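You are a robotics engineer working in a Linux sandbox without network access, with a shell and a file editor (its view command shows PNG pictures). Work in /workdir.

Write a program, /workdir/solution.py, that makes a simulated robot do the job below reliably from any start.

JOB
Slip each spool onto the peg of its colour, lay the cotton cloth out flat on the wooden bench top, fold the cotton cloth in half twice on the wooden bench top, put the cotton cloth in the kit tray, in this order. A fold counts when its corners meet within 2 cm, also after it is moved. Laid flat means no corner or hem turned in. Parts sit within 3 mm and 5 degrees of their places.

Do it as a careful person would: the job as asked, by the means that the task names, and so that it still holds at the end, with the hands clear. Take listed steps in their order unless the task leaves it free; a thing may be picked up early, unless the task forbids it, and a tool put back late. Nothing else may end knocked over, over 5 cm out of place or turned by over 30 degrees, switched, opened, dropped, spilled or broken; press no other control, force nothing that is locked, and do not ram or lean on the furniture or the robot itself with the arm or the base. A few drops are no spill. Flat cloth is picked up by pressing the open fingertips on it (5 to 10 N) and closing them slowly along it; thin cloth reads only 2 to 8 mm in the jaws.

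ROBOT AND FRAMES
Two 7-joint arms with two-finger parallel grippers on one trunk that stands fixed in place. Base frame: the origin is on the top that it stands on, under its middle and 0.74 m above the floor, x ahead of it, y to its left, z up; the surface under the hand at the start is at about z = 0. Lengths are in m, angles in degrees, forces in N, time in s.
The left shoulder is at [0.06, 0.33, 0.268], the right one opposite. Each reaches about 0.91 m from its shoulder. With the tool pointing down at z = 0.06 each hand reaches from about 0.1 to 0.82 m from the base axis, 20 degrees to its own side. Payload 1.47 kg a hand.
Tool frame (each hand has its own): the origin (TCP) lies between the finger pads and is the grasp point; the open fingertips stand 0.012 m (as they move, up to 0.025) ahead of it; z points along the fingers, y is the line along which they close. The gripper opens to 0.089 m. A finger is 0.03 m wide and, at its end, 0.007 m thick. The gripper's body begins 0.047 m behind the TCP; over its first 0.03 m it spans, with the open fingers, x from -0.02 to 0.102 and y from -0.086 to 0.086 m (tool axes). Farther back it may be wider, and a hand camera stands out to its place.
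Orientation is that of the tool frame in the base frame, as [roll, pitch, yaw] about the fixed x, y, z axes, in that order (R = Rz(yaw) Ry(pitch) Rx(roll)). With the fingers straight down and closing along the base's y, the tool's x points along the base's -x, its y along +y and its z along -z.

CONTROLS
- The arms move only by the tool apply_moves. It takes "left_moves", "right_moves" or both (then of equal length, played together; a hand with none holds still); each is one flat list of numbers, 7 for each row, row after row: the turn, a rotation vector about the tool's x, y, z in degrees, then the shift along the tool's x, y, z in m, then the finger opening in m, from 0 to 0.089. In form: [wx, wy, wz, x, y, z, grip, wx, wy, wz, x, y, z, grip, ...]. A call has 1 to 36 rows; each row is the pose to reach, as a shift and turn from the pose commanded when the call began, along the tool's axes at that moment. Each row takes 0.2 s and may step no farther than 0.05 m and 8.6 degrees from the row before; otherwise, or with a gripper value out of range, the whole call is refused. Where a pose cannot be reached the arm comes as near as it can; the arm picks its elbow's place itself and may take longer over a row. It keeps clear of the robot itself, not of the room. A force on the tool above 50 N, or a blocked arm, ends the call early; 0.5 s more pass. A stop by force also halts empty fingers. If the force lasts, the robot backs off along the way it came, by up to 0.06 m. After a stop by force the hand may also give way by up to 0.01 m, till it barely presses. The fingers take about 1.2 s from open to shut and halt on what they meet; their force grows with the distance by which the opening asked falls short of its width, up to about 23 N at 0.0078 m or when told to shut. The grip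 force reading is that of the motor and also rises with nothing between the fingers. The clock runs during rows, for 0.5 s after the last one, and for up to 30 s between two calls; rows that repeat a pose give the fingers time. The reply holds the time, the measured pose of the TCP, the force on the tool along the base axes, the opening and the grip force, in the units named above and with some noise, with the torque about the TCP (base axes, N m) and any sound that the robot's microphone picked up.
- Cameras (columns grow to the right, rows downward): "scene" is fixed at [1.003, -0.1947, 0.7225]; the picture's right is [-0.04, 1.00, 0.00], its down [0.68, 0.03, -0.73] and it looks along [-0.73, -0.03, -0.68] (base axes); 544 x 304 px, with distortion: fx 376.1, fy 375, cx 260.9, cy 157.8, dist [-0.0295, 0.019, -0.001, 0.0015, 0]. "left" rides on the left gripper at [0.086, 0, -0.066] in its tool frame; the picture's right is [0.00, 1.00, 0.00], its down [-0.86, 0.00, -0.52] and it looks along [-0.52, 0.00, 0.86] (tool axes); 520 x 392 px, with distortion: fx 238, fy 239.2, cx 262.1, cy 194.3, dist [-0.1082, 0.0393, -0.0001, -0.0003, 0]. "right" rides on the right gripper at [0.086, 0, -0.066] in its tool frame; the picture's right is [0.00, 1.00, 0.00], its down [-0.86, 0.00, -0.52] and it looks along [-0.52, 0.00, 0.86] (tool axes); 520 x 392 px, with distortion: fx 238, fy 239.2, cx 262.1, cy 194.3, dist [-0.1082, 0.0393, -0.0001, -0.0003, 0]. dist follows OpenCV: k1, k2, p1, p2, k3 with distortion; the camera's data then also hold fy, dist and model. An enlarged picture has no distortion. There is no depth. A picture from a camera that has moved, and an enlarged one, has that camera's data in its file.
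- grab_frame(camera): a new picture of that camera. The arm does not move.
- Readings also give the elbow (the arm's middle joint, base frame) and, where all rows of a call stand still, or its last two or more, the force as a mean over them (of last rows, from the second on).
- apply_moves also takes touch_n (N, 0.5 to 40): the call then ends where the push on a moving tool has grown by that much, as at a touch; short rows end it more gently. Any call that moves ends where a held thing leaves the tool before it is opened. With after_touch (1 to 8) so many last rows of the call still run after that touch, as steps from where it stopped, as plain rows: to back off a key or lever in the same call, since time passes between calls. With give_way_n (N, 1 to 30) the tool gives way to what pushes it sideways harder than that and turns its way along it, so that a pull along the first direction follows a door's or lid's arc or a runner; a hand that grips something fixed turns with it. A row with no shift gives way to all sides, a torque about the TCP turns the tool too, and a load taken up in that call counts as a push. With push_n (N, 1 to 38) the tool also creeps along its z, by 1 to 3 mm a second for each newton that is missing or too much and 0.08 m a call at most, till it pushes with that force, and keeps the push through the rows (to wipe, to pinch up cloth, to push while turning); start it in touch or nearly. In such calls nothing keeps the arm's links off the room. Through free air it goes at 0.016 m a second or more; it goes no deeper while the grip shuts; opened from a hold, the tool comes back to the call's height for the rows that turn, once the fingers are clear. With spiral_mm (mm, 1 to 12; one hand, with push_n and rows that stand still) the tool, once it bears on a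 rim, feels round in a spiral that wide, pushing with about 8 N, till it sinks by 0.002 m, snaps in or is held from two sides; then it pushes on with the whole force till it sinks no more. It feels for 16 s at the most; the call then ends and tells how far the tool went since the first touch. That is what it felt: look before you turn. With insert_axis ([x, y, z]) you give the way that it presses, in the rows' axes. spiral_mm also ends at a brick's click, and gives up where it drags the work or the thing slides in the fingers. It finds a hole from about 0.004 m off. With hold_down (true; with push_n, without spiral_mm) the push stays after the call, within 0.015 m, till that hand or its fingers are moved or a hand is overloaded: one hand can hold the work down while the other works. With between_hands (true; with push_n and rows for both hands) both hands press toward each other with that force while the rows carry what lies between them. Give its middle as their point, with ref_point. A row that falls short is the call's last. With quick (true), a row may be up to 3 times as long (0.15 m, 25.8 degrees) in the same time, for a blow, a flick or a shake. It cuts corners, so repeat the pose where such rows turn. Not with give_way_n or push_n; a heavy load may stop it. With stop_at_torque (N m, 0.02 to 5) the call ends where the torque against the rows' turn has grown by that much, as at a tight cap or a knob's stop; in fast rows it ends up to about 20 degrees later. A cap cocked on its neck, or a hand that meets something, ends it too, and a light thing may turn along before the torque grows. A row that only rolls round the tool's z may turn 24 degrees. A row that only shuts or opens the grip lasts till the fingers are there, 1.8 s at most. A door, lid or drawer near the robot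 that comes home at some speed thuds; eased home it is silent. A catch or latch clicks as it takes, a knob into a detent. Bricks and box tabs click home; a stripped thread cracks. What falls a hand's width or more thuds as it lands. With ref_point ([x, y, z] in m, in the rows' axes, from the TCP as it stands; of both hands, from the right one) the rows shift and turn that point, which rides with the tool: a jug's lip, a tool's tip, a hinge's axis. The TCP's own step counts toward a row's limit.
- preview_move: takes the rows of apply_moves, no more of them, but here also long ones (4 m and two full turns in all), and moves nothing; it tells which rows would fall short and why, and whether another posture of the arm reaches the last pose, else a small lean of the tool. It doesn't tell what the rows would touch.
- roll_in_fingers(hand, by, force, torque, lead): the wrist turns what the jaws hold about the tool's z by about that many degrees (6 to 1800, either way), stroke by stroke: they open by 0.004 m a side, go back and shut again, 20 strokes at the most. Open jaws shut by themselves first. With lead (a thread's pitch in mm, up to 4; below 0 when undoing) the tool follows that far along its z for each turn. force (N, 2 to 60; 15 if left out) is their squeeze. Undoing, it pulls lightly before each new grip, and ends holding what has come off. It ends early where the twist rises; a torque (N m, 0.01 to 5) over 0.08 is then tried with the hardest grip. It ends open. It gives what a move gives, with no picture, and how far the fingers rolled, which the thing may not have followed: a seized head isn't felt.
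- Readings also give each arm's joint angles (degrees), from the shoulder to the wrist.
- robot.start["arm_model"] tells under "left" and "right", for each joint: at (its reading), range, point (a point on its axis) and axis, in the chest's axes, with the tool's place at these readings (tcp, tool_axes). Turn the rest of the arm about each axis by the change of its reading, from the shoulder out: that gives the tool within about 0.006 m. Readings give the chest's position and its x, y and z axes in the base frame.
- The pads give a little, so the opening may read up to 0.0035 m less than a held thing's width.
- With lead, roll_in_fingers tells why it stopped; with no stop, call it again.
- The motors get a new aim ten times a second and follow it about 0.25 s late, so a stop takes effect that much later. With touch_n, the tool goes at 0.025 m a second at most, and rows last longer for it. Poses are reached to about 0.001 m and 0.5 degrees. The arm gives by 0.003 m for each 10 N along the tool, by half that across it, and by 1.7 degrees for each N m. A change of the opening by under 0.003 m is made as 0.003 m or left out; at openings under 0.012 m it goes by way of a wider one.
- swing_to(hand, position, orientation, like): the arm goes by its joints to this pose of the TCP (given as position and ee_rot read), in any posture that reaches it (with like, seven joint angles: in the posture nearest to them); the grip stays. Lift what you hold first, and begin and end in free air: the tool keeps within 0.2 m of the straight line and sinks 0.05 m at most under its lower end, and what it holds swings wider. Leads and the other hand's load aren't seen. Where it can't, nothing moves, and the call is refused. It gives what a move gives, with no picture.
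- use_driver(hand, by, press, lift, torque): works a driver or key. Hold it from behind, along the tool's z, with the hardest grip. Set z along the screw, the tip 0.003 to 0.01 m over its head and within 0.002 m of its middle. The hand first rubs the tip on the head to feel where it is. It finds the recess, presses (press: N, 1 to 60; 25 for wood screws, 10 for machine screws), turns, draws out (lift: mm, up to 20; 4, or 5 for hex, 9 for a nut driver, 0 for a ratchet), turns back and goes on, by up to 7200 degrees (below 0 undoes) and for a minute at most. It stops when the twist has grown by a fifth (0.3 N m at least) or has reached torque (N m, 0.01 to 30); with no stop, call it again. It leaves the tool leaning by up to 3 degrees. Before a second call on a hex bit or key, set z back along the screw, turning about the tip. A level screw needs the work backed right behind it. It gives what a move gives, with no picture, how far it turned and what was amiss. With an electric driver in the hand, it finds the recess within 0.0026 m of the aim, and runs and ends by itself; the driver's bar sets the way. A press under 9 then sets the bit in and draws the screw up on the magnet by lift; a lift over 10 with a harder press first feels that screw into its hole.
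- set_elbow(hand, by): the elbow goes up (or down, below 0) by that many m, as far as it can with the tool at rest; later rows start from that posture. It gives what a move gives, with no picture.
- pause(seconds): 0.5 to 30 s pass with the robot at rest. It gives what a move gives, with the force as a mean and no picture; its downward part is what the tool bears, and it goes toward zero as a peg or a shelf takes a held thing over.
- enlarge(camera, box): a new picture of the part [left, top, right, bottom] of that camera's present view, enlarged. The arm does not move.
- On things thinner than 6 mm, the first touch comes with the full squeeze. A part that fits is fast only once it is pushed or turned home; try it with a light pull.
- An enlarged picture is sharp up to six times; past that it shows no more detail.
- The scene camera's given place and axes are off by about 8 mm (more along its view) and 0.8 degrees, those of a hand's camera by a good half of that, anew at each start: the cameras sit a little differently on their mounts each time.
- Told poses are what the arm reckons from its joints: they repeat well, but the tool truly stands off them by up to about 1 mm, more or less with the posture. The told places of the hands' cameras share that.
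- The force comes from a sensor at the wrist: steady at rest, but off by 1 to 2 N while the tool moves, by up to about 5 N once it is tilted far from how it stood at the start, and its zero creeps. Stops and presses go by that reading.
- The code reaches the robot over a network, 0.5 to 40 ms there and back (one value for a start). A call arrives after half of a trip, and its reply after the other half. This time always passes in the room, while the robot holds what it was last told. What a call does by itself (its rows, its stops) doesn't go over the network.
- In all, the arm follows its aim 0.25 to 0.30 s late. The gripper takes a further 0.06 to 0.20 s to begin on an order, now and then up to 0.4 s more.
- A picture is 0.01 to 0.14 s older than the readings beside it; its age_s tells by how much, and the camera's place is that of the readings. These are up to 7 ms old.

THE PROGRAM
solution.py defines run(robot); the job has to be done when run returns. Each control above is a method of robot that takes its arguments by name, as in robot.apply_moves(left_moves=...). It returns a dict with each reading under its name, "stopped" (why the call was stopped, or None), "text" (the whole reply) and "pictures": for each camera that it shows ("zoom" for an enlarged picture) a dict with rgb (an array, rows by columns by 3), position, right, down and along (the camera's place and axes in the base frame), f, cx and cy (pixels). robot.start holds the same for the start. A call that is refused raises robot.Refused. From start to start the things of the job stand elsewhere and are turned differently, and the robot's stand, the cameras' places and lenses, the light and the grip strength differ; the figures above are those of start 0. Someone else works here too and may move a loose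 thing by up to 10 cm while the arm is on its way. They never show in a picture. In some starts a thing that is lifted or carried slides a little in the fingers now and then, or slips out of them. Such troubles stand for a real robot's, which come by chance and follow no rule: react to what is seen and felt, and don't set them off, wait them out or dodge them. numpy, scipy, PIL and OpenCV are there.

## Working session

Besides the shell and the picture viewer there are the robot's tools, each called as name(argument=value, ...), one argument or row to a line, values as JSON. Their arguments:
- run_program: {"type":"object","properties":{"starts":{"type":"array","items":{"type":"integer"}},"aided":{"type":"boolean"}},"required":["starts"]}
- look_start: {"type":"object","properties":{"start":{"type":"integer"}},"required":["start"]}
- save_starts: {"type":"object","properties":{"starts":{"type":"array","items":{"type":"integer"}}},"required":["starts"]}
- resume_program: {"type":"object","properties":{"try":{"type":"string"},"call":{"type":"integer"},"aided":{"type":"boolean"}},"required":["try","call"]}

Start 0 reads:
time_s: 0.0
left_position: [0.3897, -0.0408, 0.311]
left_ee_rot: [180.0, 0.0, -180.0]
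left_force: [0.0, 0.0, 0.0]
left_ft_torque: [0.0, 0.0, 0.0]
left_width: 0.0888
left_gripper_force: 0.0
left_joint angles: [43.6, 3.2, 5.0, 99.5, -0.3, 77.3, -131.4]
left_elbow: [0.1071, 0.2792, 0.5581]
right_position: [0.3745, -0.4043, 0.3422]
right_ee_rot: [-180.0, 0.0, -180.0]
right_force: [0.0, 0.0, 0.0]
right_ft_torque: [0.0, 0.0, 0.0]
right_width: 0.0888
right_gripper_force: 0.2
right_joint angles: [-49.5, -34.6, 25.8, 125.6, 14.3, 86.3, 151.3]
right_elbow: [-0.005, -0.2181, 0.5359]
chest position: [-0.0, -0.0001, 0.268]
chest axes: [[1.0, 0.0, 0.0], [0.0, 1.0, 0.0], [0.0, 0.0, 1.0]]
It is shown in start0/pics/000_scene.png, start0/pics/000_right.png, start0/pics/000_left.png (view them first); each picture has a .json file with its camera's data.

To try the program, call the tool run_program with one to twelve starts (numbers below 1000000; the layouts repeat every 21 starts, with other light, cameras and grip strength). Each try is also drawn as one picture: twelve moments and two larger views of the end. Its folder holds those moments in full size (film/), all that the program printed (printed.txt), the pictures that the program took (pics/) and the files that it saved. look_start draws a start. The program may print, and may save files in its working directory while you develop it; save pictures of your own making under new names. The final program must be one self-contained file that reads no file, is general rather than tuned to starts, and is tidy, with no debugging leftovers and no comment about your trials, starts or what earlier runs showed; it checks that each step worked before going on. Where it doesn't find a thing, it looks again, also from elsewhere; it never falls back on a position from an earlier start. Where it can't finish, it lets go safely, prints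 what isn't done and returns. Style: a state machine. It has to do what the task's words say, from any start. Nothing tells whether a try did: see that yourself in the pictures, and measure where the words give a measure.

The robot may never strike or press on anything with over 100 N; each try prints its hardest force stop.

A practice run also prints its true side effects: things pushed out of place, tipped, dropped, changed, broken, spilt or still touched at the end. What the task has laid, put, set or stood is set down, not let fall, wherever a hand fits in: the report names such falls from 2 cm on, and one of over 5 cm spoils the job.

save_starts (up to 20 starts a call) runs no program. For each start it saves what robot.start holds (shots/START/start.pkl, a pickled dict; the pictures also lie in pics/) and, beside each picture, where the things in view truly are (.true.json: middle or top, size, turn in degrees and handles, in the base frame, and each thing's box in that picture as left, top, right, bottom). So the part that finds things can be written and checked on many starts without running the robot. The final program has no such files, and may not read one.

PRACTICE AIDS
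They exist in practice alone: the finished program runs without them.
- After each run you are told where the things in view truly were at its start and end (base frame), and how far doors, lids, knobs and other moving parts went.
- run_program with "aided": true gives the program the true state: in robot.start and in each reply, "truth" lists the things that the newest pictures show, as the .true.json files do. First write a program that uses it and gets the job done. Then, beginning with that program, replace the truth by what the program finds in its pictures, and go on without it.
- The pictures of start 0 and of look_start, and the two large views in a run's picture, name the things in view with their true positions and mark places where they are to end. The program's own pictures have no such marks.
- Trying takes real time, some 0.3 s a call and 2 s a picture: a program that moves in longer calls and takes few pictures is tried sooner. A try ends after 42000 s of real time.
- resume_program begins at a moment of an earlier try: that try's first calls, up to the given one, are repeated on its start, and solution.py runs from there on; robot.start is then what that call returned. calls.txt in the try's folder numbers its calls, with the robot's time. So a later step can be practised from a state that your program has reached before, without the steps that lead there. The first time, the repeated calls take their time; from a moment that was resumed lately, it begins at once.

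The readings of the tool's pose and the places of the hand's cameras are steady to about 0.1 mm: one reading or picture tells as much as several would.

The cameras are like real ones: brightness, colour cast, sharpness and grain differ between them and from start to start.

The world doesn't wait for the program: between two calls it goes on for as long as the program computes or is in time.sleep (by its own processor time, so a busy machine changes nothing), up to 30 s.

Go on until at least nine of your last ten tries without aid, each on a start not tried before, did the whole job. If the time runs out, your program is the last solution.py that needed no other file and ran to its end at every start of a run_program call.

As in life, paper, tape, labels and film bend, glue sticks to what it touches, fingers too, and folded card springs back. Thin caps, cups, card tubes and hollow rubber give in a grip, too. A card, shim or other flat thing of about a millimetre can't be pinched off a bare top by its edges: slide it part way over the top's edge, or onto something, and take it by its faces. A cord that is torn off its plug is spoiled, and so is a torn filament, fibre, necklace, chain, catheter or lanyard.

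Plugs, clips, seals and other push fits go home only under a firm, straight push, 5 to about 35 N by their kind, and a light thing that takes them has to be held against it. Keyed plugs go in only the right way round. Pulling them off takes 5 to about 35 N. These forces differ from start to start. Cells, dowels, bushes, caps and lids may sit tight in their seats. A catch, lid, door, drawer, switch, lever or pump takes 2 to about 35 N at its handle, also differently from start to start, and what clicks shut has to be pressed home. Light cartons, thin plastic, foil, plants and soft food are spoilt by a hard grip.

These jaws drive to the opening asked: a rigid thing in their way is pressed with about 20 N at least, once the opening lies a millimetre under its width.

```bash
cd /workdir; ls -laR . | head -50; cat start0/pics/*.json; nproc; free -g; python3 -c "import numpy, scipy, cv2, PIL; print(numpy.__version__, scipy.__version__, cv2.__version__, PIL.__version__)"; python3 --version
```

```text
.:
total 16
drwxr-xr-x  4 agent agent 4096 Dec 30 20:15 .
drwxr-xr-x 22 root  root  4096 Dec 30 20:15 ..
drwxr-xr-x  2 agent agent 4096 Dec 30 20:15 pics
drwxr-xr-x  3 agent agent 4096 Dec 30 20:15 start0

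./pics:
total 8
drwxr-xr-x 2 agent agent 4096 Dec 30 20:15 .
drwxr-xr-x 4 agent agent 4096 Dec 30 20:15 ..

./start0:
total 12
drwxr-xr-x 3 agent agent 4096 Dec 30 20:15 .
drwxr-xr-x 4 agent agent 4096 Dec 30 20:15 ..
drwxr-xr-x 2 agent agent 4096 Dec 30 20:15 pics

./start0/pics:
total 728
drwxr-xr-x 2 agent agent   4096 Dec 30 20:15 .
drwxr-xr-x 3 agent agent   4096 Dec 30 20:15 ..
-rw-r--r-- 1 agent agent    276 Jan  1  1970 000_left.json
-rw-r--r-- 1 agent agent 246163 Jan  1  1970 000_left.png
-rw-r--r-- 1 agent agent    275 Jan  1  1970 000_right.json
-rw-r--r-- 1 agent agent 237797 Jan  1  1970 000_right.png
-rw-r--r-- 1 agent agent    275 Jan  1  1970 000_scene.json
-rw-r--r-- 1 agent agent 230834 Jan  1  1970 000_scene.png
{"position": [0.3024, -0.0414, 0.3764], "right": [-0.0017, 1.0, 0.0003], "down": [0.8556, 0.0013, 0.5178], "along": [0.5178, 0.0011, -0.8556], "f": 238.0, "cx": 262.1, "cy": 194.3, "fy": 239.2, "dist": [-0.1082, 0.0393, -0.0001, -0.0003, 0], "model": "radial", "age_s": 0.018}{"position": [0.2869, -0.4037, 0.4086], "right": [-0.0014, 1.0, 0.001], "down": [0.8554, 0.0007, 0.5179], "along": [0.5179, 0.0016, -0.8554], "f": 238.0, "cx": 262.1, "cy": 194.3, "fy": 239.2, "dist": [-0.1082, 0.0393, -0.0001, -0.0003, 0], "model": "radial", "age_s": 0.046}{"position": [1.003, -0.1947, 0.7225], "right": [-0.0416, 0.9991, 0.0], "down": [0.6801, 0.0283, -0.7326], "along": [-0.7319, -0.0304, -0.6807], "f": 376.1, "cx": 260.9, "cy": 157.8, "fy": 375.0, "dist": [-0.0295, 0.019, -0.001, 0.0015, 0], "model": "radial", "age_s": 0.021}2
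               total        used        free      shared  buff/cache   available
Mem:               3           0           3           0           0           3
Swap:              0           0           0
2.3.5 1.16.1 4.12.0 12.3.0
Python 3.13.15
```

View /workdir/start0/pics/000_scene.png

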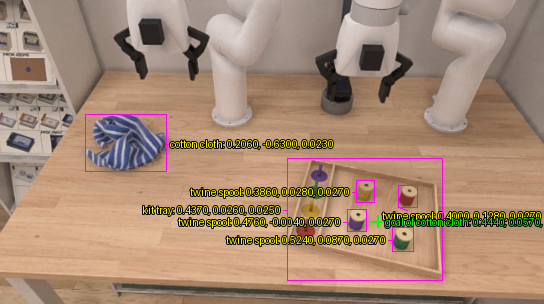

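View /workdir/start0/pics/000_left.png

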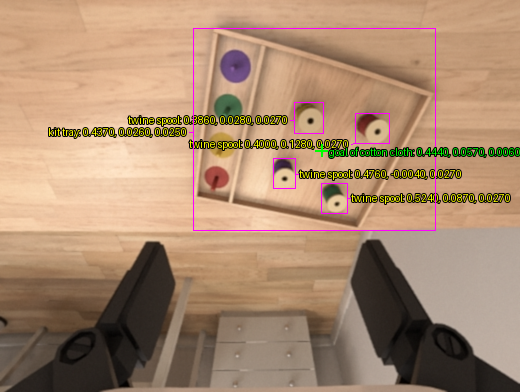

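View /workdir/start0/pics/000_right.png

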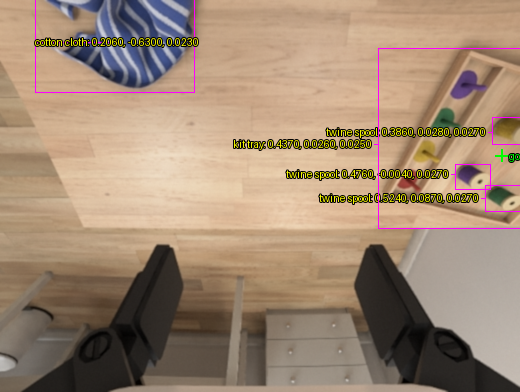

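save_starts(
  starts=[0,1,2,3,4,5,6,7,8,9,10,11,12,13,14,15,16,17,18,19],
)

```text
shots/0: start.pkl, pics/000_scene.true.json, pics/000_right.true.json, pics/000_left.true.json
shots/1: start.pkl, pics/000_scene.true.json, pics/000_right.true.json, pics/000_left.true.json
shots/2: start.pkl, pics/000_scene.true.json, pics/000_right.true.json, pics/000_left.true.json
shots/3: start.pkl, pics/000_scene.true.json, pics/000_right.true.json, pics/000_left.true.json
shots/4: start.pkl, pics/000_scene.true.json, pics/000_right.true.json, pics/000_left.true.json
shots/5: start.pkl, pics/000_scene.true.json, pics/000_right.true.json, pics/000_left.true.json
shots/6: start.pkl, pics/000_scene.true.json, pics/000_right.true.json, pics/000_left.true.json
shots/7: start.pkl, pics/000_scene.true.json, pics/000_right.true.json, pics/000_left.true.json
shots/8: start.pkl, pics/000_scene.true.json, pics/000_right.true.json, pics/000_left.true.json
shots/9: start.pkl, pics/000_scene.true.json, pics/000_right.true.json, pics/000_left.true.json
shots/10: start.pkl, pics/000_scene.true.json, pics/000_right.true.json, pics/000_left.true.json
shots/11: start.pkl, pics/000_scene.true.json, pics/000_right.true.json, pics/000_left.true.json
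shots/12: start.pkl, pics/000_scene.true.json, pics/000_right.true.json, pics/000_left.true.json
shots/13: start.pkl, pics/000_scene.true.json, pics/000_right.true.json, pics/000_left.true.json
shots/14: start.pkl, pics/000_scene.true.json, pics/000_right.true.json, pics/000_left.true.json
shots/15: start.pkl, pics/000_scene.true.json, pics/000_right.true.json, pics/000_left.true.json
shots/16: start.pkl, pics/000_scene.true.json, pics/000_right.true.json, pics/000_left.true.json
shots/17: start.pkl, pics/000_scene.true.json, pics/000_right.true.json, pics/000_left.true.json
shots/18: start.pkl, pics/000_scene.true.json, pics/000_right.true.json, pics/000_left.true.json
shots/19: start.pkl, pics/000_scene.true.json, pics/000_right.true.json, pics/000_left.true.json
```

look_start(
  start=1,
)

```text
time_s: 0.0
left_position: [0.4402, 0.4663, 0.2978]
left_ee_rot: [-180.0, 0.0, 179.9]
left_force: [0.0, 0.0, 0.0]
left_ft_torque: [0.0, 0.0, 0.0]
left_width: 0.0888
left_gripper_force: 0.0
left_joint angles: [-66.8, -19.9, 40.5, 120.3, 13.2, 75.5, 148.6]
left_elbow: [0.0669, 0.2591, 0.5568]
right_position: [0.4536, 0.0898, 0.2735]
right_ee_rot: [-180.0, 0.1, -179.8]
right_force: [0.0, 0.0, 0.0]
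right_ft_torque: [0.0, 0.0, 0.0]
right_width: 0.0888
right_gripper_force: 0.0
right_joint angles: [42.2, 19.7, 5.7, 84.0, -2.0, 76.2, -132.0]
right_elbow: [0.1662, -0.2267, 0.526]
chest position: [-0.0002, -0.0, 0.2679]
chest axes: [[1.0, -0.0002, 0.0], [0.0002, 1.0, 0.0], [0.0, 0.0, 1.0]]
pictures: runs/002_start1/pics/000_scene.png, runs/002_start1/pics/000_right.png, runs/002_start1/pics/000_left.png
```

```bash
cd /workdir; ls -R shots/0 runs; cat shots/0/pics/000_scene.true.json; echo; python3 -c "
import pickle
d=pickle.load(open('shots/0/start.pkl','rb'))
for k,v in d.items():
    if k!='pictures': print(k, repr(v))
for k,v in d['pictures'].items(): print(k,{a:(b if a!='rgb' else b.shape) for a,b in v.items()})
"
```

```text
runs:
002_start1

runs/002_start1:
pics

runs/002_start1/pics:
000_left.json
000_left.png
000_right.json
000_right.png
000_scene.json
000_scene.png

shots/0:
pics
start.pkl

shots/0/pics:
000_left.json
000_left.png
000_left.true.json
000_right.json
000_right.png
000_right.true.json
000_scene.json
000_scene.png
000_scene.true.json
{"time_s": 0.0, "things": [{"name": "twine spool", "centre": [0.4, 0.128, 0.027], "size": [0.034, 0.034, 0.042], "yaw": -14.0, "tilt": 0, "foot_top_z": [0.006, 0.048], "box": [398, 185, 417, 207]}, {"name": "twine spool", "centre": [0.386, 0.028, 0.027], "size": [0.034, 0.034, 0.042], "yaw": -14.0, "tilt": 0, "foot_top_z": [0.006, 0.048], "box": [356, 180, 374, 202]}, {"name": "twine spool", "centre": [0.524, 0.087, 0.027], "size": [0.034, 0.034, 0.042], "yaw": -14.0, "tilt": 0, "foot_top_z": [0.006, 0.048], "box": [392, 227, 413, 251]}, {"name": "twine spool", "centre": [0.476, -0.004, 0.027], "size": [0.034, 0.034, 0.042], "yaw": -14.0, "tilt": 0, "foot_top_z": [0.006, 0.048], "box": [347, 209, 366, 231]}, {"name":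 "cotton cloth", "centre": [0.206, -0.63, 0.023], "corners": [[0.32, -0.574, 0.016], [0.171, -0.518, 0.004], [0.118, -0.717, 0.009], [0.274, -0.714, 0.016]], "top_z": 0.07, "own_corners": [[0.118, -0.717, 0.009], [0.224, -0.697, 0.001], [0.267, -0.711, 0.032], [0.175, -0.555, 0.001]], "lies_open": 0.27, "box": [85, 114, 166, 171]}, {"name": "wooden bench top", "top": [0.217, -0.12, 0.0], "size": [1.4, 0.805], "yaw": 90.0}, {"name": "kit tray", "top": [0.444, 0.057, 0.006], "size": [0.25, 0.247], "yaw": 166.0}, {"name": "kit tray", "centre": [0.437, 0.026, 0.025], "size": [0.262, 0.322, 0.05], "yaw": 166.0, "tilt": 0, "foot_top_z": [0.0, 0.05], "box": [287, 158, 442, 280]}]}
stopped None
text 'time_s: 0.0\nleft_position: [0.3897, -0.0408, 0.311]\nleft_ee_rot: [180.0, 0.0, -180.0]\nleft_force: [0.0, 0.0, 0.0]\nleft_ft_torque: [0.0, 0.0, 0.0]\nleft_width: 0.0888\nleft_gripper_force: 0.0\nleft_joint angles: [43.6, 3.2, 5.0, 99.5, -0.3, 77.3, -131.4]\nleft_elbow: [0.1071, 0.2792, 0.5581]\nright_position: [0.3745, -0.4043, 0.3422]\nright_ee_rot: [-180.0, 0.0, -180.0]\nright_force: [0.0, 0.0, 0.0]\nright_ft_torque: [0.0, 0.0, 0.0]\nright_width: 0.0888\nright_gripper_force: 0.2\nright_joint angles: [-49.5, -34.6, 25.8, 125.6, 14.3, 86.3, 151.3]\nright_elbow: [-0.005, -0.2181, 0.5359]\nchest position: [-0.0, -0.0001, 0.268]\nchest axes: [[1.0, 0.0, 0.0], [0.0, 1.0, 0.0], [0.0, 0.0, 1.0]]'
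time_s 0.0
left_position [0.3897, -0.0408, 0.311]
left_ee_rot [180.0, 0.0, -180.0]
left_force [0.0, 0.0, 0.0]
left_ft_torque [0.0, 0.0, 0.0]
left_width 0.0888
left_gripper_force 0.0
left_joint angles [43.6, 3.2, 5.0, 99.5, -0.3, 77.3, -131.4]
left_elbow [0.1071, 0.2792, 0.5581]
right_position [0.3745, -0.4043, 0.3422]
right_ee_rot [-180.0, 0.0, -180.0]
right_force [0.0, 0.0, 0.0]
right_ft_torque [0.0, 0.0, 0.0]
right_width 0.0888
right_gripper_force 0.2
right_joint angles [-49.5, -34.6, 25.8, 125.6, 14.3, 86.3, 151.3]
right_elbow [-0.005, -0.2181, 0.5359]
chest position [-0.0, -0.0001, 0.268]
chest axes [[1.0, 0.0, 0.0], [0.0, 1.0, 0.0], [0.0, 0.0, 1.0]]
arm_model {'left': {'at': [43.57, 3.22, 4.95, 99.5, -0.27, 77.25, -131.42], 'range': [[-175.0, 175.0], [-116.0, 118.0], [-175.0, 175.0], [-3.0, 181.0], [-175.0, 175.0], [-95.0, 178.0], [-175.0, 175.0]], 'point': [[0.06, 0.33, 0.0], [0.06, 0.33, 0.0], [0.0719, 0.3187, 0.2926], [0.1066, 0.2794, 0.2896], [0.3393, 0.0164, 0.2899], [0.3393, 0.0164, 0.2899], [0.3896, -0.0407, 0.193]], 'axis': [[0.0, 0.0, -1.0], [0.6892, 0.7246, 0.0], [-0.0406, 0.0387, -0.9984], [0.7491, 0.6625, -0.0048], [-0.6455, 0.7314, 0.2199], [0.7498, 0.6617, -0.0002], [-0.0003, 0.0007, 1.0]], 'slides': [False, False, False, False, False, False, False], 'tcp': [0.3896, -0.0408, 0.0432], 'tool_axes': [[-1.0, -0.0003, -0.0003], [-0.0003, 1.0, -0.0007], [0.0003, -0.0007, -1.0]]}, 'right': {'at': [-49.46, -34.59, 25.81, 125.63, 14.35, 86.31, 151.3], 'range': [[-175.0, 175.0], [-116.0, 118.0], [-175.0, 175.0], [-3.0, 181.0], [-175.0, 175.0], [-95.0, 178.0], [-175.0, 175.0]], 'point': [[0.06, -0.33, 0.0], [0.06, -0.33, 0.0], [-0.0481, -0.2036, 0.2412], [-0.0055, -0.2183, 0.2681], [0.3078, -0.3679, 0.321], [0.3078, -0.3679, 0.321], [0.3745, -0.4044, 0.224]], 'axis':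 [[0.0, 0.0, 1.0], [0.76, 0.65, 0.0], [-0.369, 0.4314, 0.8232], [0.4512, 0.8575, -0.2471], [0.8754, -0.4792, -0.0642], [0.4802, 0.8772, 0.0001], [0.0002, 0.0, -1.0]], 'slides': [False, False, False, False, False, False, False], 'tcp': [0.3745, -0.4044, 0.0742], 'tool_axes': [[-1.0, -0.0001, -0.0002], [-0.0001, 1.0, 0.0], [0.0002, 0.0, -1.0]]}}
scene {'position': array([ 1.003 , -0.1947,  0.7225]), 'right': array([-0.0416,  0.9991,  0.    ]), 'down': array([ 0.6801,  0.0283, -0.7326]), 'along': array([-0.7319, -0.0304, -0.6807]), 'f': 376.1, 'cx': 260.9, 'cy': 157.8, 'fy': 375.0, 'dist': array([-0.0295,  0.019 , -0.001 ,  0.0015,  0.    ]), 'model': 'radial', 'age_s': 0.021, 'rgb': (304, 544, 3)}
right {'position': array([ 0.2869, -0.4037,  0.4086]), 'right': array([-0.0014,  1.    ,  0.001 ]), 'down': array([8.554e-01, 7.000e-04, 5.179e-01]), 'along': array([ 0.5179,  0.0016, -0.8554]), 'f': 238.0, 'cx': 262.1, 'cy': 194.3, 'fy': 239.2, 'dist': array([-1.082e-01,  3.930e-02, -1.000e-04, -3.000e-04,  0.000e+00]), 'model': 'radial', 'age_s': 0.046, 'rgb': (392, 520, 3)}
left {'position': array([ 0.3024, -0.0414,  0.3764]), 'right': array([-1.7e-03,  1.0e+00,  3.0e-04]), 'down': array([0.8556, 0.0013, 0.5178]), 'along': array([ 0.5178,  0.0011, -0.8556]), 'f': 238.0, 'cx': 262.1, 'cy': 194.3, 'fy': 239.2, 'dist': array([-1.082e-01,  3.930e-02, -1.000e-04, -3.000e-04,  0.000e+00]), 'model': 'radial', 'age_s': 0.018, 'rgb': (392, 520, 3)}
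```

save_starts(
  starts=[20,21,22,23,24,25,26,27,28,29,30,31,32,33,34,35,36,37,38,39],
)

```text
shots/20: start.pkl, pics/000_scene.true.json, pics/000_right.true.json, pics/000_left.true.json
shots/21: start.pkl, pics/000_scene.true.json, pics/000_right.true.json, pics/000_left.true.json
shots/22: start.pkl, pics/000_scene.true.json, pics/000_right.true.json, pics/000_left.true.json
shots/23: start.pkl, pics/000_scene.true.json, pics/000_right.true.json, pics/000_left.true.json
shots/24: start.pkl, pics/000_scene.true.json, pics/000_right.true.json, pics/000_left.true.json
shots/25: start.pkl, pics/000_scene.true.json, pics/000_right.true.json, pics/000_left.true.json
shots/26: start.pkl, pics/000_scene.true.json, pics/000_right.true.json, pics/000_left.true.json
shots/27: start.pkl, pics/000_scene.true.json, pics/000_right.true.json, pics/000_left.true.json
shots/28: start.pkl, pics/000_scene.true.json, pics/000_right.true.json, pics/000_left.true.json
shots/29: start.pkl, pics/000_scene.true.json, pics/000_right.true.json, pics/000_left.true.json
shots/30: start.pkl, pics/000_scene.true.json, pics/000_right.true.json, pics/000_left.true.json
shots/31: start.pkl, pics/000_scene.true.json, pics/000_right.true.json, pics/000_left.true.json
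shots/32: start.pkl, pics/000_scene.true.json, pics/000_right.true.json, pics/000_left.true.json
shots/33: start.pkl, pics/000_scene.true.json, pics/000_right.true.json, pics/000_left.true.json
shots/34: start.pkl, pics/000_scene.true.json, pics/000_right.true.json, pics/000_left.true.json
shots/35: start.pkl, pics/000_scene.true.json, pics/000_right.true.json, pics/000_left.true.json
shots/36: start.pkl, pics/000_scene.true.json, pics/000_right.true.json, pics/000_left.true.json
shots/37: start.pkl, pics/000_scene.true.json, pics/000_right.true.json, pics/000_left.true.json
shots/38: start.pkl, pics/000_scene.true.json, pics/000_right.true.json, pics/000_left.true.json
shots/39: start.pkl, pics/000_scene.true.json, pics/000_right.true.json, pics/000_left.true.json
```

```bash
cd /workdir; mkdir -p dev; cat > dev/mont.py <<'E'
import pickle, numpy as np, cv2, json
ims=[]
for s in range(21):
    d=pickle.load(open(f'shots/{s}/start.pkl','rb'))
    im=d['pictures']['scene']['rgb'][:,:,::-1].copy()
    cv2.putText(im,str(s),(5,25),0,0.9,(0,0,255),2)
    ims.append(im)
cv2.imwrite('dev/m1.png',np.vstack([np.hstack(ims[i*3:i*3+3]) for i in range(4)]))
cv2.imwrite('dev/m2.png',np.vstack([np.hstack(ims[i*3:i*3+3]) for i in range(4,7)]))
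for s in range(23):
    t=json.load(open(f'shots/{s}/pics/000_scene.true.json'))['things']
    d=pickle.load(open(f'shots/{s}/start.pkl','rb'))
    print(s, 'L',d['left_position'],'R',d['right_position'], 'cam', d['pictures']['scene']['position'])
    sp=[x for x in t if 'spool' in x['name']]
    print('   spools',len(sp),sp[0]['size'], set(x['tilt'] for x in sp))
    for x in t:
        if 'spool' not in x['name']: print('   ',x['name'],*[ (k,v) for k,v in x.items() if k not in('name','box','corners','own_corners','tilt','foot_top_z')])
E
python3 dev/mont.py
```

```text
0 L [0.3897, -0.0408, 0.311] R [0.3745, -0.4043, 0.3422] cam [ 1.003  -0.1947  0.7225]
   spools 4 [0.034, 0.034, 0.042] {0}
    cotton cloth ('centre', [0.206, -0.63, 0.023]) ('top_z', 0.07) ('lies_open', 0.27)
    wooden bench top ('top', [0.217, -0.12, 0.0]) ('size', [1.4, 0.805]) ('yaw', 90.0)
    kit tray ('top', [0.444, 0.057, 0.006]) ('size', [0.25, 0.247]) ('yaw', 166.0)
    kit tray ('centre', [0.437, 0.026, 0.025]) ('size', [0.262, 0.322, 0.05]) ('yaw', 166.0)
1 L [0.4402, 0.4663, 0.2978] R [0.4536, 0.0898, 0.2735] cam [ 0.9991 -0.2696  0.6759]
   spools 4 [0.034, 0.034, 0.042] {0}
    cotton cloth ('centre', [0.325, -0.259, 0.025]) ('top_z', 0.082) ('lies_open', 0.26)
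    wooden bench top ('top', [0.218, 0.23, 0.0]) ('size', [1.4, 0.805]) ('yaw', 90.0)
    kit tray ('top', [0.36, 0.368, 0.006]) ('size', [0.25, 0.247]) ('yaw', -94.0)
    kit tray ('centre', [0.391, 0.366, 0.025]) ('size', [0.262, 0.322, 0.05]) ('yaw', -94.0)
2 L [0.4443, 0.3927, 0.2465] R [0.3895, -0.041, 0.2866] cam [ 1.0857 -0.1704  0.726 ]
   spools 4 [0.034, 0.034, 0.042] {0}
    cotton cloth ('centre', [0.31, -0.317, 0.024]) ('top_z', 0.08) ('lies_open', 0.25)
    wooden bench top ('top', [0.218, 0.18, 0.0]) ('size', [1.4, 0.805]) ('yaw', 90.0)
    kit tray ('top', [0.461, 0.35, 0.006]) ('size', [0.25, 0.247]) ('yaw', 175.0)
    kit tray ('centre', [0.458, 0.319, 0.025]) ('size', [0.262, 0.322, 0.05]) ('yaw', 175.0)
3 L [0.3466, 0.3685, 0.351] R [0.4621, -0.0259, 0.2658] cam [0.7962 0.0272 0.9747]
   spools 4 [0.034, 0.034, 0.042] {0}
    cotton cloth ('centre', [0.315, -0.363, 0.024]) ('top_z', 0.067) ('lies_open', 0.21)
    wooden bench top ('top', [0.218, 0.18, 0.0]) ('size', [1.4, 0.805]) ('yaw', 90.0)
    kit tray ('top', [0.32, 0.333, 0.006]) ('size', [0.25, 0.247]) ('yaw', -113.0)
    kit tray ('centre', [0.349, 0.321, 0.025]) ('size', [0.262, 0.322, 0.05]) ('yaw', -113.0)
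4 L [0.3974, 0.5027, 0.3222] R [0.4632, -0.0056, 0.2868] cam [ 0.906  -0.2462  0.8678]
   spools 4 [0.034, 0.034, 0.042] {0}
    cotton cloth ('centre', [0.267, -0.302, 0.022]) ('top_z', 0.07) ('lies_open', 0.29)
    kit tray ('top', [0.386, 0.35, 0.006]) ('size', [0.25, 0.247]) ('yaw', -102.0)
    kit tray ('centre', [0.417, 0.343, 0.025]) ('size', [0.262, 0.322, 0.05]) ('yaw', -102.0)
5 L [0.451, 0.4556, 0.2724] R [0.4612, 0.0399, 0.3429] cam [0.8699 0.3614 0.8226]
   spools 4 [0.034, 0.034, 0.042] {0}
    cotton cloth ('centre', [0.253, -0.3, 0.022]) ('top_z', 0.07) ('lies_open', 0.23)
    wooden bench top ('top', [0.218, 0.23, 0.0]) ('size', [1.4, 0.805]) ('yaw', 90.0)
    kit tray ('top', [0.379, 0.331, 0.006]) ('size', [0.25, 0.247]) ('yaw', 7.0)
    kit tray ('centre', [0.375, 0.362, 0.025]) ('size', [0.262, 0.322, 0.05]) ('yaw', 7.0)
6 L [0.4203, 0.4842, 0.2467] R [0.4605, 0.0459, 0.2604] cam [ 1.2103 -0.372   0.9938]
   spools 4 [0.034, 0.034, 0.042] {0}
    cotton cloth ('centre', [0.23, -0.342, 0.025]) ('top_z', 0.082) ('lies_open', 0.24)
    wooden bench top ('top', [0.167, 0.18, 0.0]) ('size', [1.4, 0.805]) ('yaw', 90.0)
    kit tray ('top', [0.352, 0.318, 0.006]) ('size', [0.25, 0.247]) ('yaw', -30.0)
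    kit tray ('centre', [0.368, 0.345, 0.025]) ('size', [0.262, 0.322, 0.05]) ('yaw', -30.0)
7 L [0.399, 0.2344, 0.3348] R [0.3765, -0.1069, 0.3413] cam [ 1.0247 -0.0644  1.2076]
   spools 4 [0.034, 0.034, 0.042] {0}
    cotton cloth ('centre', [0.285, -0.361, 0.022]) ('top_z', 0.078) ('lies_open', 0.29)
    wooden bench top ('top', [0.218, 0.13, 0.0]) ('size', [1.4, 0.805]) ('yaw', 90.0)
    kit tray ('top', [0.38, 0.199, 0.006]) ('size', [0.25, 0.247]) ('yaw', 48.0)
    kit tray ('centre', [0.356, 0.22, 0.025]) ('size', [0.262, 0.322, 0.05]) ('yaw', 48.0)
8 L [0.4164, 0.3458, 0.2567] R [0.4619, -0.0193, 0.2767] cam [ 1.0541 -0.0827  0.7036]
   spools 4 [0.034, 0.034, 0.042] {0}
    cotton cloth ('centre', [0.264, -0.358, 0.026]) ('top_z', 0.082) ('lies_open', 0.27)
    wooden bench top ('top', [0.217, 0.18, 0.0]) ('size', [1.4, 0.805]) ('yaw', 90.0)
    kit tray ('top', [0.356, 0.313, 0.006]) ('size', [0.25, 0.247]) ('yaw', -22.0)
    kit tray ('centre', [0.368, 0.342, 0.025]) ('size', [0.262, 0.322, 0.05]) ('yaw', -22.0)
9 L [0.3857, 0.5119, 0.2811] R [0.4626, -0.0025, 0.287] cam [1.1196 0.0301 0.737 ]
   spools 4 [0.034, 0.034, 0.042] {0}
    cotton cloth ('centre', [0.263, -0.359, 0.02]) ('top_z', 0.069) ('lies_open', 0.28)
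    wooden bench top ('top', [0.218, 0.18, 0.0]) ('size', [1.4, 0.805]) ('yaw', 90.0)
    kit tray ('top', [0.394, 0.373, 0.006]) ('size', [0.25, 0.247]) ('yaw', -149.0)
    kit tray ('centre', [0.41, 0.346, 0.025]) ('size', [0.262, 0.322, 0.05]) ('yaw', -149.0)
10 L [0.393, 0.2442, 0.2765] R [0.4564, -0.0765, 0.2491] cam [ 0.7996 -0.3115  0.9339]
   spools 4 [0.034, 0.034, 0.042] {0}
    cotton cloth ('centre', [0.227, -0.374, 0.025]) ('top_z', 0.078) ('lies_open', 0.24)
    kit tray ('top', [0.392, 0.29, 0.006]) ('size', [0.25, 0.247]) ('yaw', 159.0)
    kit tray ('centre', [0.381, 0.261, 0.025]) ('size', [0.262, 0.322, 0.05]) ('yaw', 159.0)
11 L [0.4071, 0.4356, 0.288] R [0.3902, 0.0328, 0.3336] cam [1.223  0.0401 1.1039]
   spools 4 [0.034, 0.034, 0.042] {0}
    cotton cloth ('centre', [0.314, -0.249, 0.024]) ('top_z', 0.07) ('lies_open', 0.22)
    wooden bench top ('top', [0.218, 0.23, 0.0]) ('size', [1.4, 0.805]) ('yaw', 90.0)
    kit tray ('top', [0.428, 0.327, 0.006]) ('size', [0.25, 0.247]) ('yaw', -19.0)
    kit tray ('centre', [0.438, 0.357, 0.025]) ('size', [0.262, 0.322, 0.05]) ('yaw', -19.0)
12 L [0.4159, 0.413, 0.2629] R [0.5099, -0.0286, 0.2948] cam [ 1.1514 -0.3875  1.0242]
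   spools 4 [0.034, 0.034, 0.042] {0}
    cotton cloth ('centre', [0.312, -0.343, 0.026]) ('top_z', 0.077) ('lies_open', 0.24)
    kit tray ('top', [0.384, 0.287, 0.006]) ('size', [0.25, 0.247]) ('yaw', 78.0)
    kit tray ('centre', [0.353, 0.293, 0.025]) ('size', [0.262, 0.322, 0.05]) ('yaw', 78.0)
13 L [0.3627, 0.3913, 0.3172] R [0.3888, -0.0458, 0.3138] cam [1.3567 0.0424 0.9429]
   spools 4 [0.034, 0.034, 0.042] {0}
    cotton cloth ('centre', [0.273, -0.382, 0.024]) ('top_z', 0.07) ('lies_open', 0.25)
    wooden bench top ('top', [0.218, 0.18, 0.0]) ('size', [1.4, 0.805]) ('yaw', 90.0)
    kit tray ('top', [0.367, 0.326, 0.006]) ('size', [0.25, 0.247]) ('yaw', -135.0)
    kit tray ('centre', [0.389, 0.304, 0.025]) ('size', [0.262, 0.322, 0.05]) ('yaw', -135.0)
14 L [0.4618, 0.4321, 0.2981] R [0.386, -0.0659, 0.2915] cam [0.9925 0.3334 0.7833]
   spools 4 [0.034, 0.034, 0.042] {0}
    cotton cloth ('centre', [0.286, -0.321, 0.022]) ('top_z', 0.071) ('lies_open', 0.28)
    wooden bench top ('top', [0.218, 0.13, 0.0]) ('size', [1.4, 0.805]) ('yaw', 90.0)
    kit tray ('top', [0.401, 0.343, 0.006]) ('size', [0.25, 0.247]) ('yaw', -168.0)
    kit tray ('centre', [0.408, 0.312, 0.025]) ('size', [0.262, 0.322, 0.05]) ('yaw', -168.0)
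15 L [0.3834, 0.2589, 0.3334] R [0.4587, -0.0641, 0.2744] cam [ 0.2971 -0.7631  0.7745]
   spools 4 [0.034, 0.034, 0.042] {0}
    cotton cloth ('centre', [0.278, -0.383, 0.021]) ('top_z', 0.063) ('lies_open', 0.23)
    wooden bench top ('top', [0.168, 0.13, 0.0]) ('size', [1.4, 0.805]) ('yaw', 90.0)
    kit tray ('top', [0.338, 0.261, 0.006]) ('size', [0.25, 0.247]) ('yaw', 22.0)
    kit tray ('centre', [0.326, 0.29, 0.025]) ('size', [0.262, 0.322, 0.05]) ('yaw', 22.0)
16 L [0.4041, 0.3099, 0.2665] R [0.4628, 0.0008, 0.283] cam [ 1.0826 -0.2641  1.2202]
   spools 4 [0.034, 0.034, 0.042] {0}
    cotton cloth ('centre', [0.28, -0.369, 0.024]) ('top_z', 0.078) ('lies_open', 0.26)
    kit tray ('top', [0.447, 0.334, 0.006]) ('size', [0.25, 0.247]) ('yaw', 71.0)
    kit tray ('centre', [0.417, 0.344, 0.025]) ('size', [0.262, 0.322, 0.05]) ('yaw', 71.0)
17 L [0.3855, 0.2566, 0.3183] R [0.4615, -0.0297, 0.2444] cam [ 1.1787 -0.282   1.0013]
   spools 4 [0.034, 0.034, 0.042] {0}
    cotton cloth ('centre', [0.297, -0.401, 0.023]) ('top_z', 0.073) ('lies_open', 0.23)
    kit tray ('top', [0.321, 0.279, 0.006]) ('size', [0.25, 0.247]) ('yaw', -88.0)
    kit tray ('centre', [0.352, 0.28, 0.025]) ('size', [0.262, 0.322, 0.05]) ('yaw', -88.0)
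18 L [0.4592, 0.4704, 0.3207] R [0.4624, -0.0092, 0.2514] cam [ 0.3202 -0.7659  0.725 ]
   spools 4 [0.034, 0.034, 0.042] {0}
    cotton cloth ('centre', [0.3, -0.35, 0.021]) ('top_z', 0.074) ('lies_open', 0.3)
    wooden bench top ('top', [0.218, 0.18, 0.0]) ('size', [1.4, 0.805]) ('yaw', 90.0)
    kit tray ('top', [0.423, 0.315, 0.006]) ('size', [0.25, 0.247]) ('yaw', -89.0)
    kit tray ('centre', [0.454, 0.316, 0.025]) ('size', [0.262, 0.322, 0.05]) ('yaw', -89.0)
19 L [0.4282, 0.3932, 0.3099] R [0.3818, -0.0878, 0.3449] cam [0.8229 0.2265 0.9349]
   spools 4 [0.034, 0.034, 0.042] {0}
    cotton cloth ('centre', [0.301, -0.375, 0.021]) ('top_z', 0.077) ('lies_open', 0.29)
    wooden bench top ('top', [0.218, 0.13, 0.0]) ('size', [1.4, 0.805]) ('yaw', 90.0)
    kit tray ('top', [0.381, 0.296, 0.006]) ('size', [0.25, 0.247]) ('yaw', -106.0)
    kit tray ('centre', [0.411, 0.288, 0.025]) ('size', [0.262, 0.322, 0.05]) ('yaw', -106.0)
20 L [0.395, 0.3352, 0.3277] R [0.4568, -0.0745, 0.2491] cam [1.13   0.0638 0.6536]
   spools 4 [0.034, 0.034, 0.042] {0}
    cotton cloth ('centre', [0.284, -0.3, 0.026]) ('top_z', 0.084) ('lies_open', 0.28)
    wooden bench top ('top', [0.218, 0.18, 0.0]) ('size', [1.4, 0.805]) ('yaw', 90.0)
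    kit tray ('top', [0.458, 0.3, 0.006]) ('size', [0.25, 0.247]) ('yaw', -10.0)
    kit tray ('centre', [0.463, 0.331, 0.025]) ('size', [0.262, 0.322, 0.05]) ('yaw', -10.0)
21 L [0.5389, -0.0031, 0.274] R [0.4126, -0.3688, 0.2739] cam [0.9079 0.0616 0.7693]
   spools 4 [0.034, 0.034, 0.042] {0}
    cotton cloth ('centre', [0.206, -0.63, 0.023]) ('top_z', 0.07) ('lies_open', 0.27)
    kit tray ('top', [0.444, 0.057, 0.006]) ('size', [0.25, 0.247]) ('yaw', 166.0)
    kit tray ('centre', [0.437, 0.026, 0.025]) ('size', [0.262, 0.322, 0.05]) ('yaw', 166.0)
22 L [0.352, 0.5065, 0.3517] R [0.3856, 0.0684, 0.3507] cam [ 0.9394 -0.0785  0.8304]
   spools 4 [0.034, 0.034, 0.042] {0}
    cotton cloth ('centre', [0.325, -0.259, 0.025]) ('top_z', 0.082) ('lies_open', 0.26)
    wooden bench top ('top', [0.217, 0.23, 0.0]) ('size', [1.4, 0.805]) ('yaw', 90.0)
    kit tray ('top', [0.36, 0.368, 0.006]) ('size', [0.25, 0.247]) ('yaw', -94.0)
    kit tray ('centre', [0.391, 0.366, 0.025]) ('size', [0.262, 0.322, 0.05]) ('yaw', -94.0)
```

View /workdir/dev/m1.png

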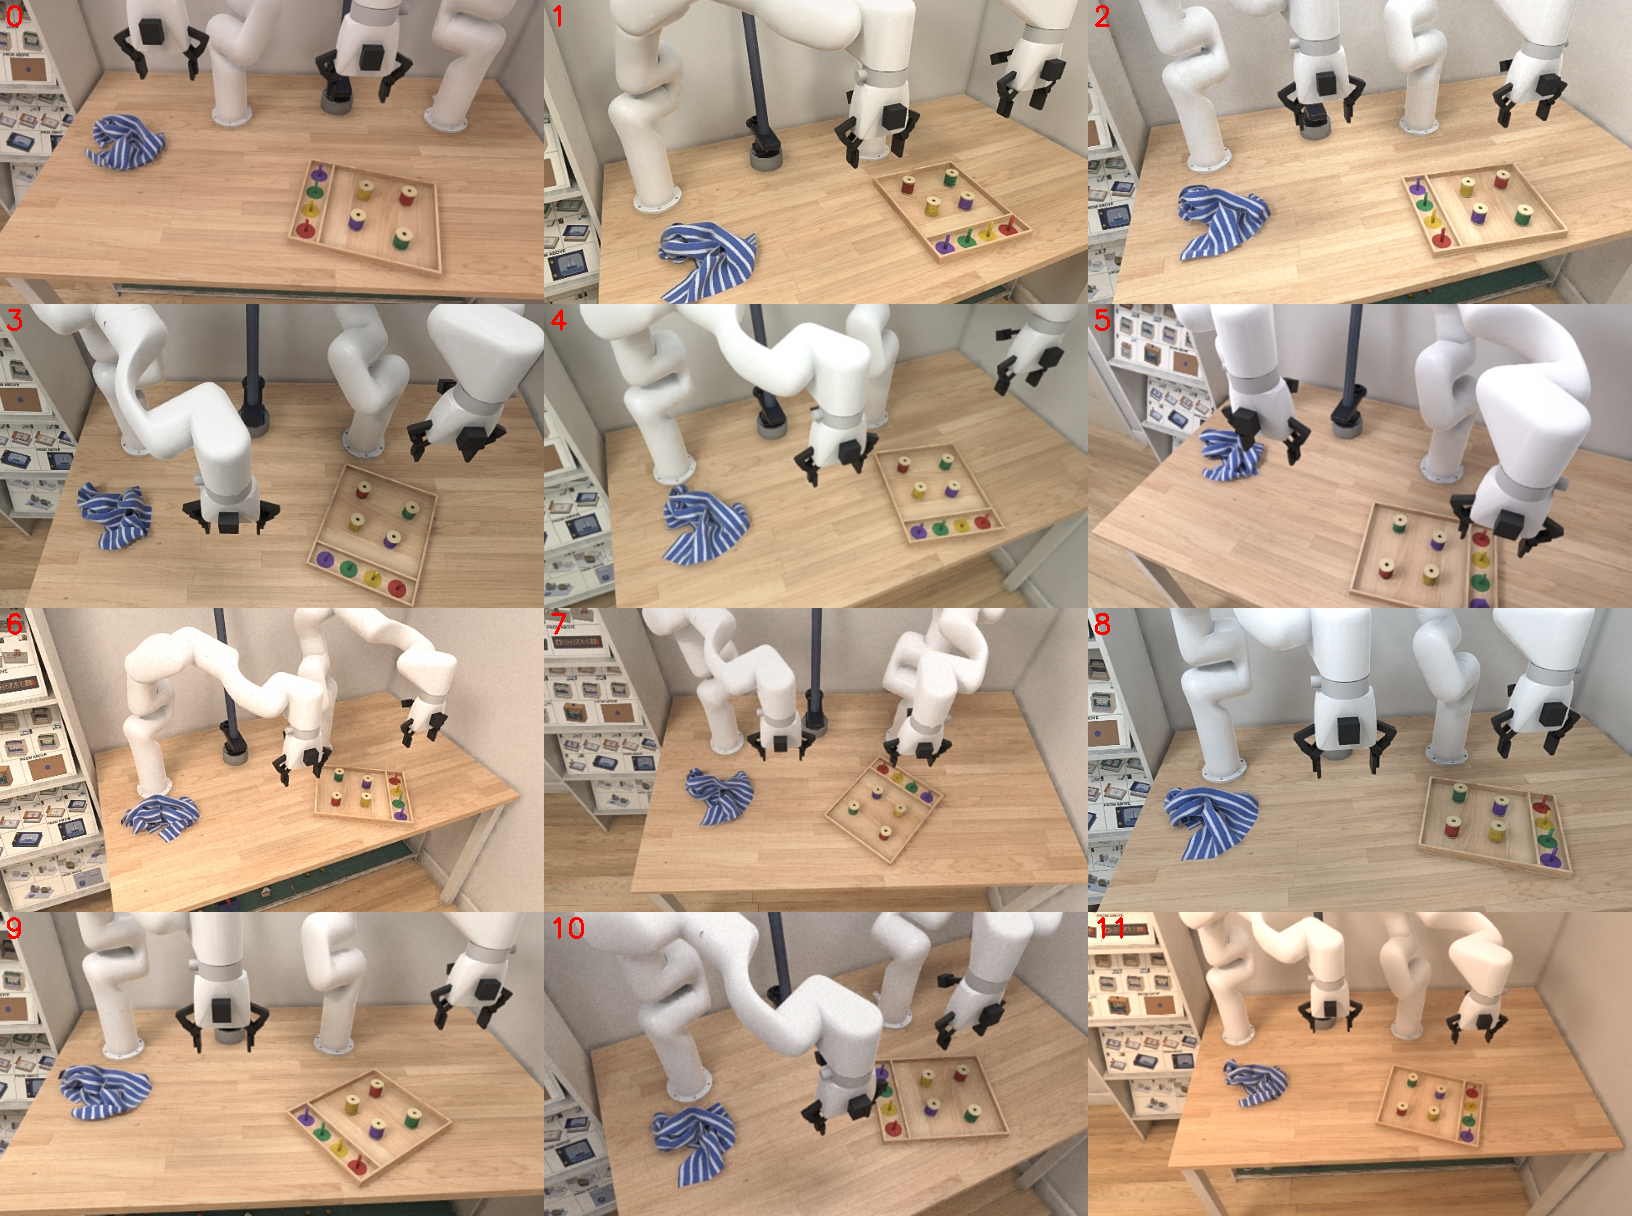

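View /workdir/dev/m2.png

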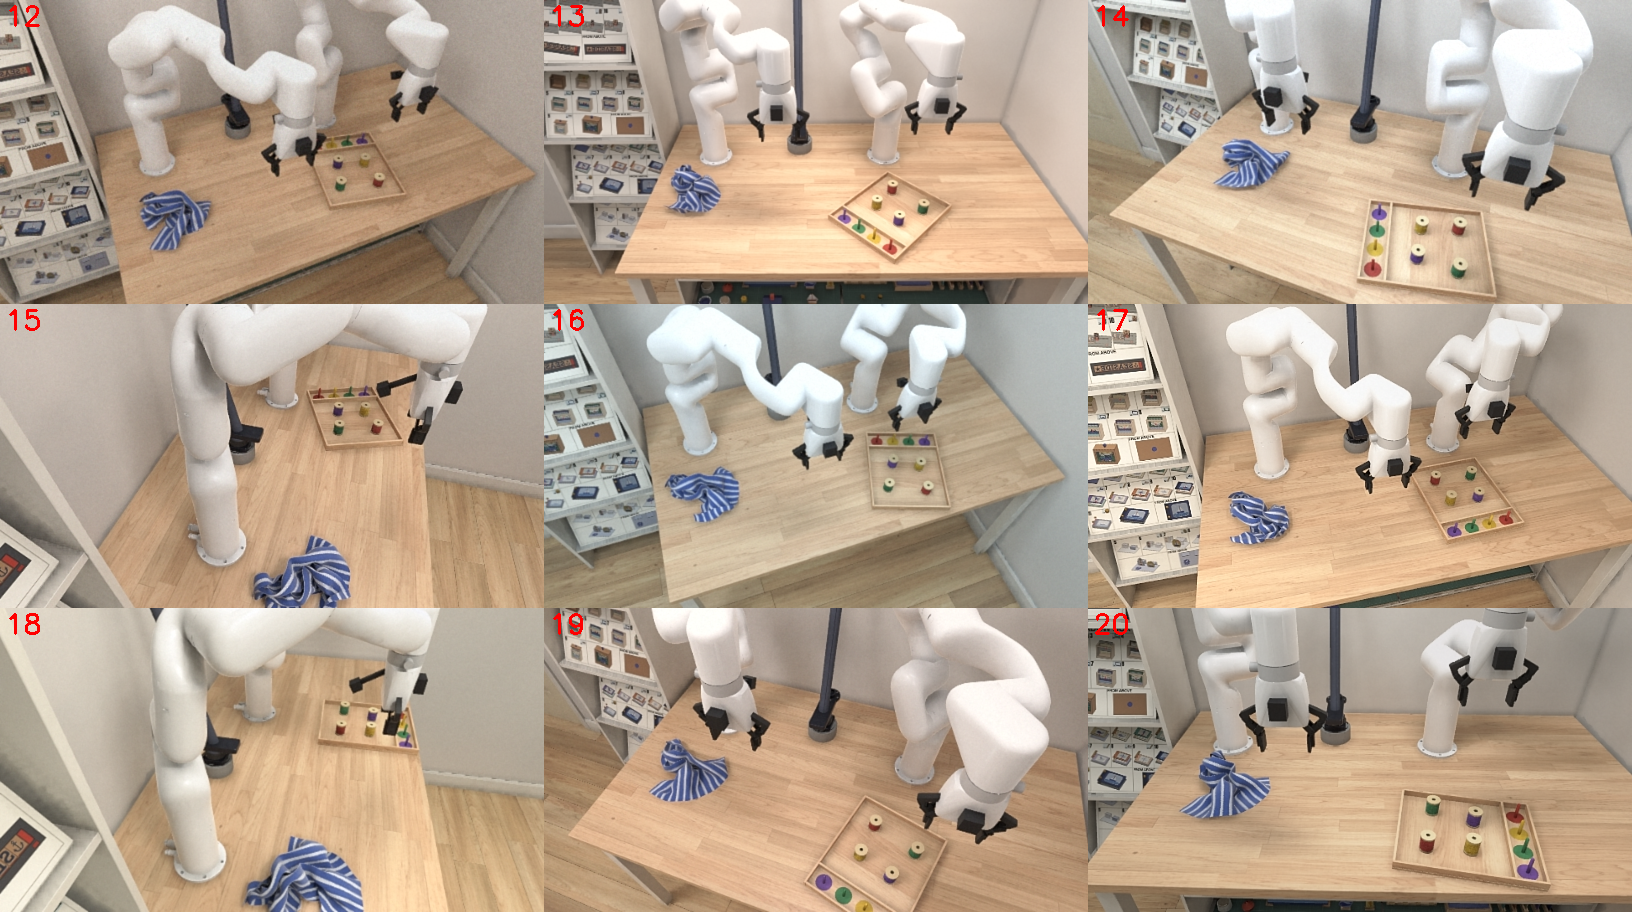

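```bash
cd /workdir
cat > solution.py <<'E'
import numpy as np, time, pickle
from scipy.spatial.transform import Rotation as Rot
def run(robot):
    print([k for k in dir(robot) if not k.startswith('_')])
    print(robot.start.keys())
    t=time.time()
    r=robot.apply_moves(right_moves=[0,0,0,0.04,-0.0,0,0.089, 0,0,0,0.08,0,0,0.089,0,0,0,0.12,0,0,0.089])
    print(time.time()-t, r.keys(), type(r['pictures']), list(r['pictures'].keys()))
    print(r['text'])
    print(r.get('truth'))
    t=time.time()
    r=robot.grab_frame(camera='right')
    print(time.time()-t, r.keys(), r['text'])
    t=time.time()
    r=robot.enlarge(camera='right',box=[200,0,460,196])
    print(time.time()-t, r.keys(), r['text'], {k:(v if k!='rgb' else v.shape) for k,v in r['pictures']['zoom'].items()})
    t=time.time()
    r=robot.enlarge(camera='scene',box=[80,160,240,300])
    print(time.time()-t, r['text'], {k:(v if k!='rgb' else v.shape) for k,v in r['pictures']['zoom'].items()})
    t=time.time()
    r=robot.enlarge(camera='left',box=[0,0,520,392])
    print(time.time()-t, r['text'], {k:(v if k!='rgb' else v.shape) for k,v in r['pictures']['zoom'].items()})
    t=time.time()
    r=robot.enlarge(camera='left',box=[150,50,250,150])
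    print(time.time()-t, r['text'], {k:(v if k!='rgb' else v.shape) for k,v in r['pictures']['zoom'].items()})
    t=time.time()
    r=robot.pause(seconds=5)
    print(time.time()-t, r['text'])
    t=time.time()
    r=robot.preview_move(right_moves=[0,0,90,0.0,-0.2,0,0.089,0,0,170,0.0,-0.2,0,0.089])
    print(time.time()-t, r)
    r=robot.preview_move(right_moves=[0,0,-90,0.0,-0.2,0,0.089,0,0,-170,0.0,-0.2,0,0.089])
    print(time.time()-t, r)
    import os; print(os.getcwd(), os.listdir('.'))
E
```

```text
(no output)
```

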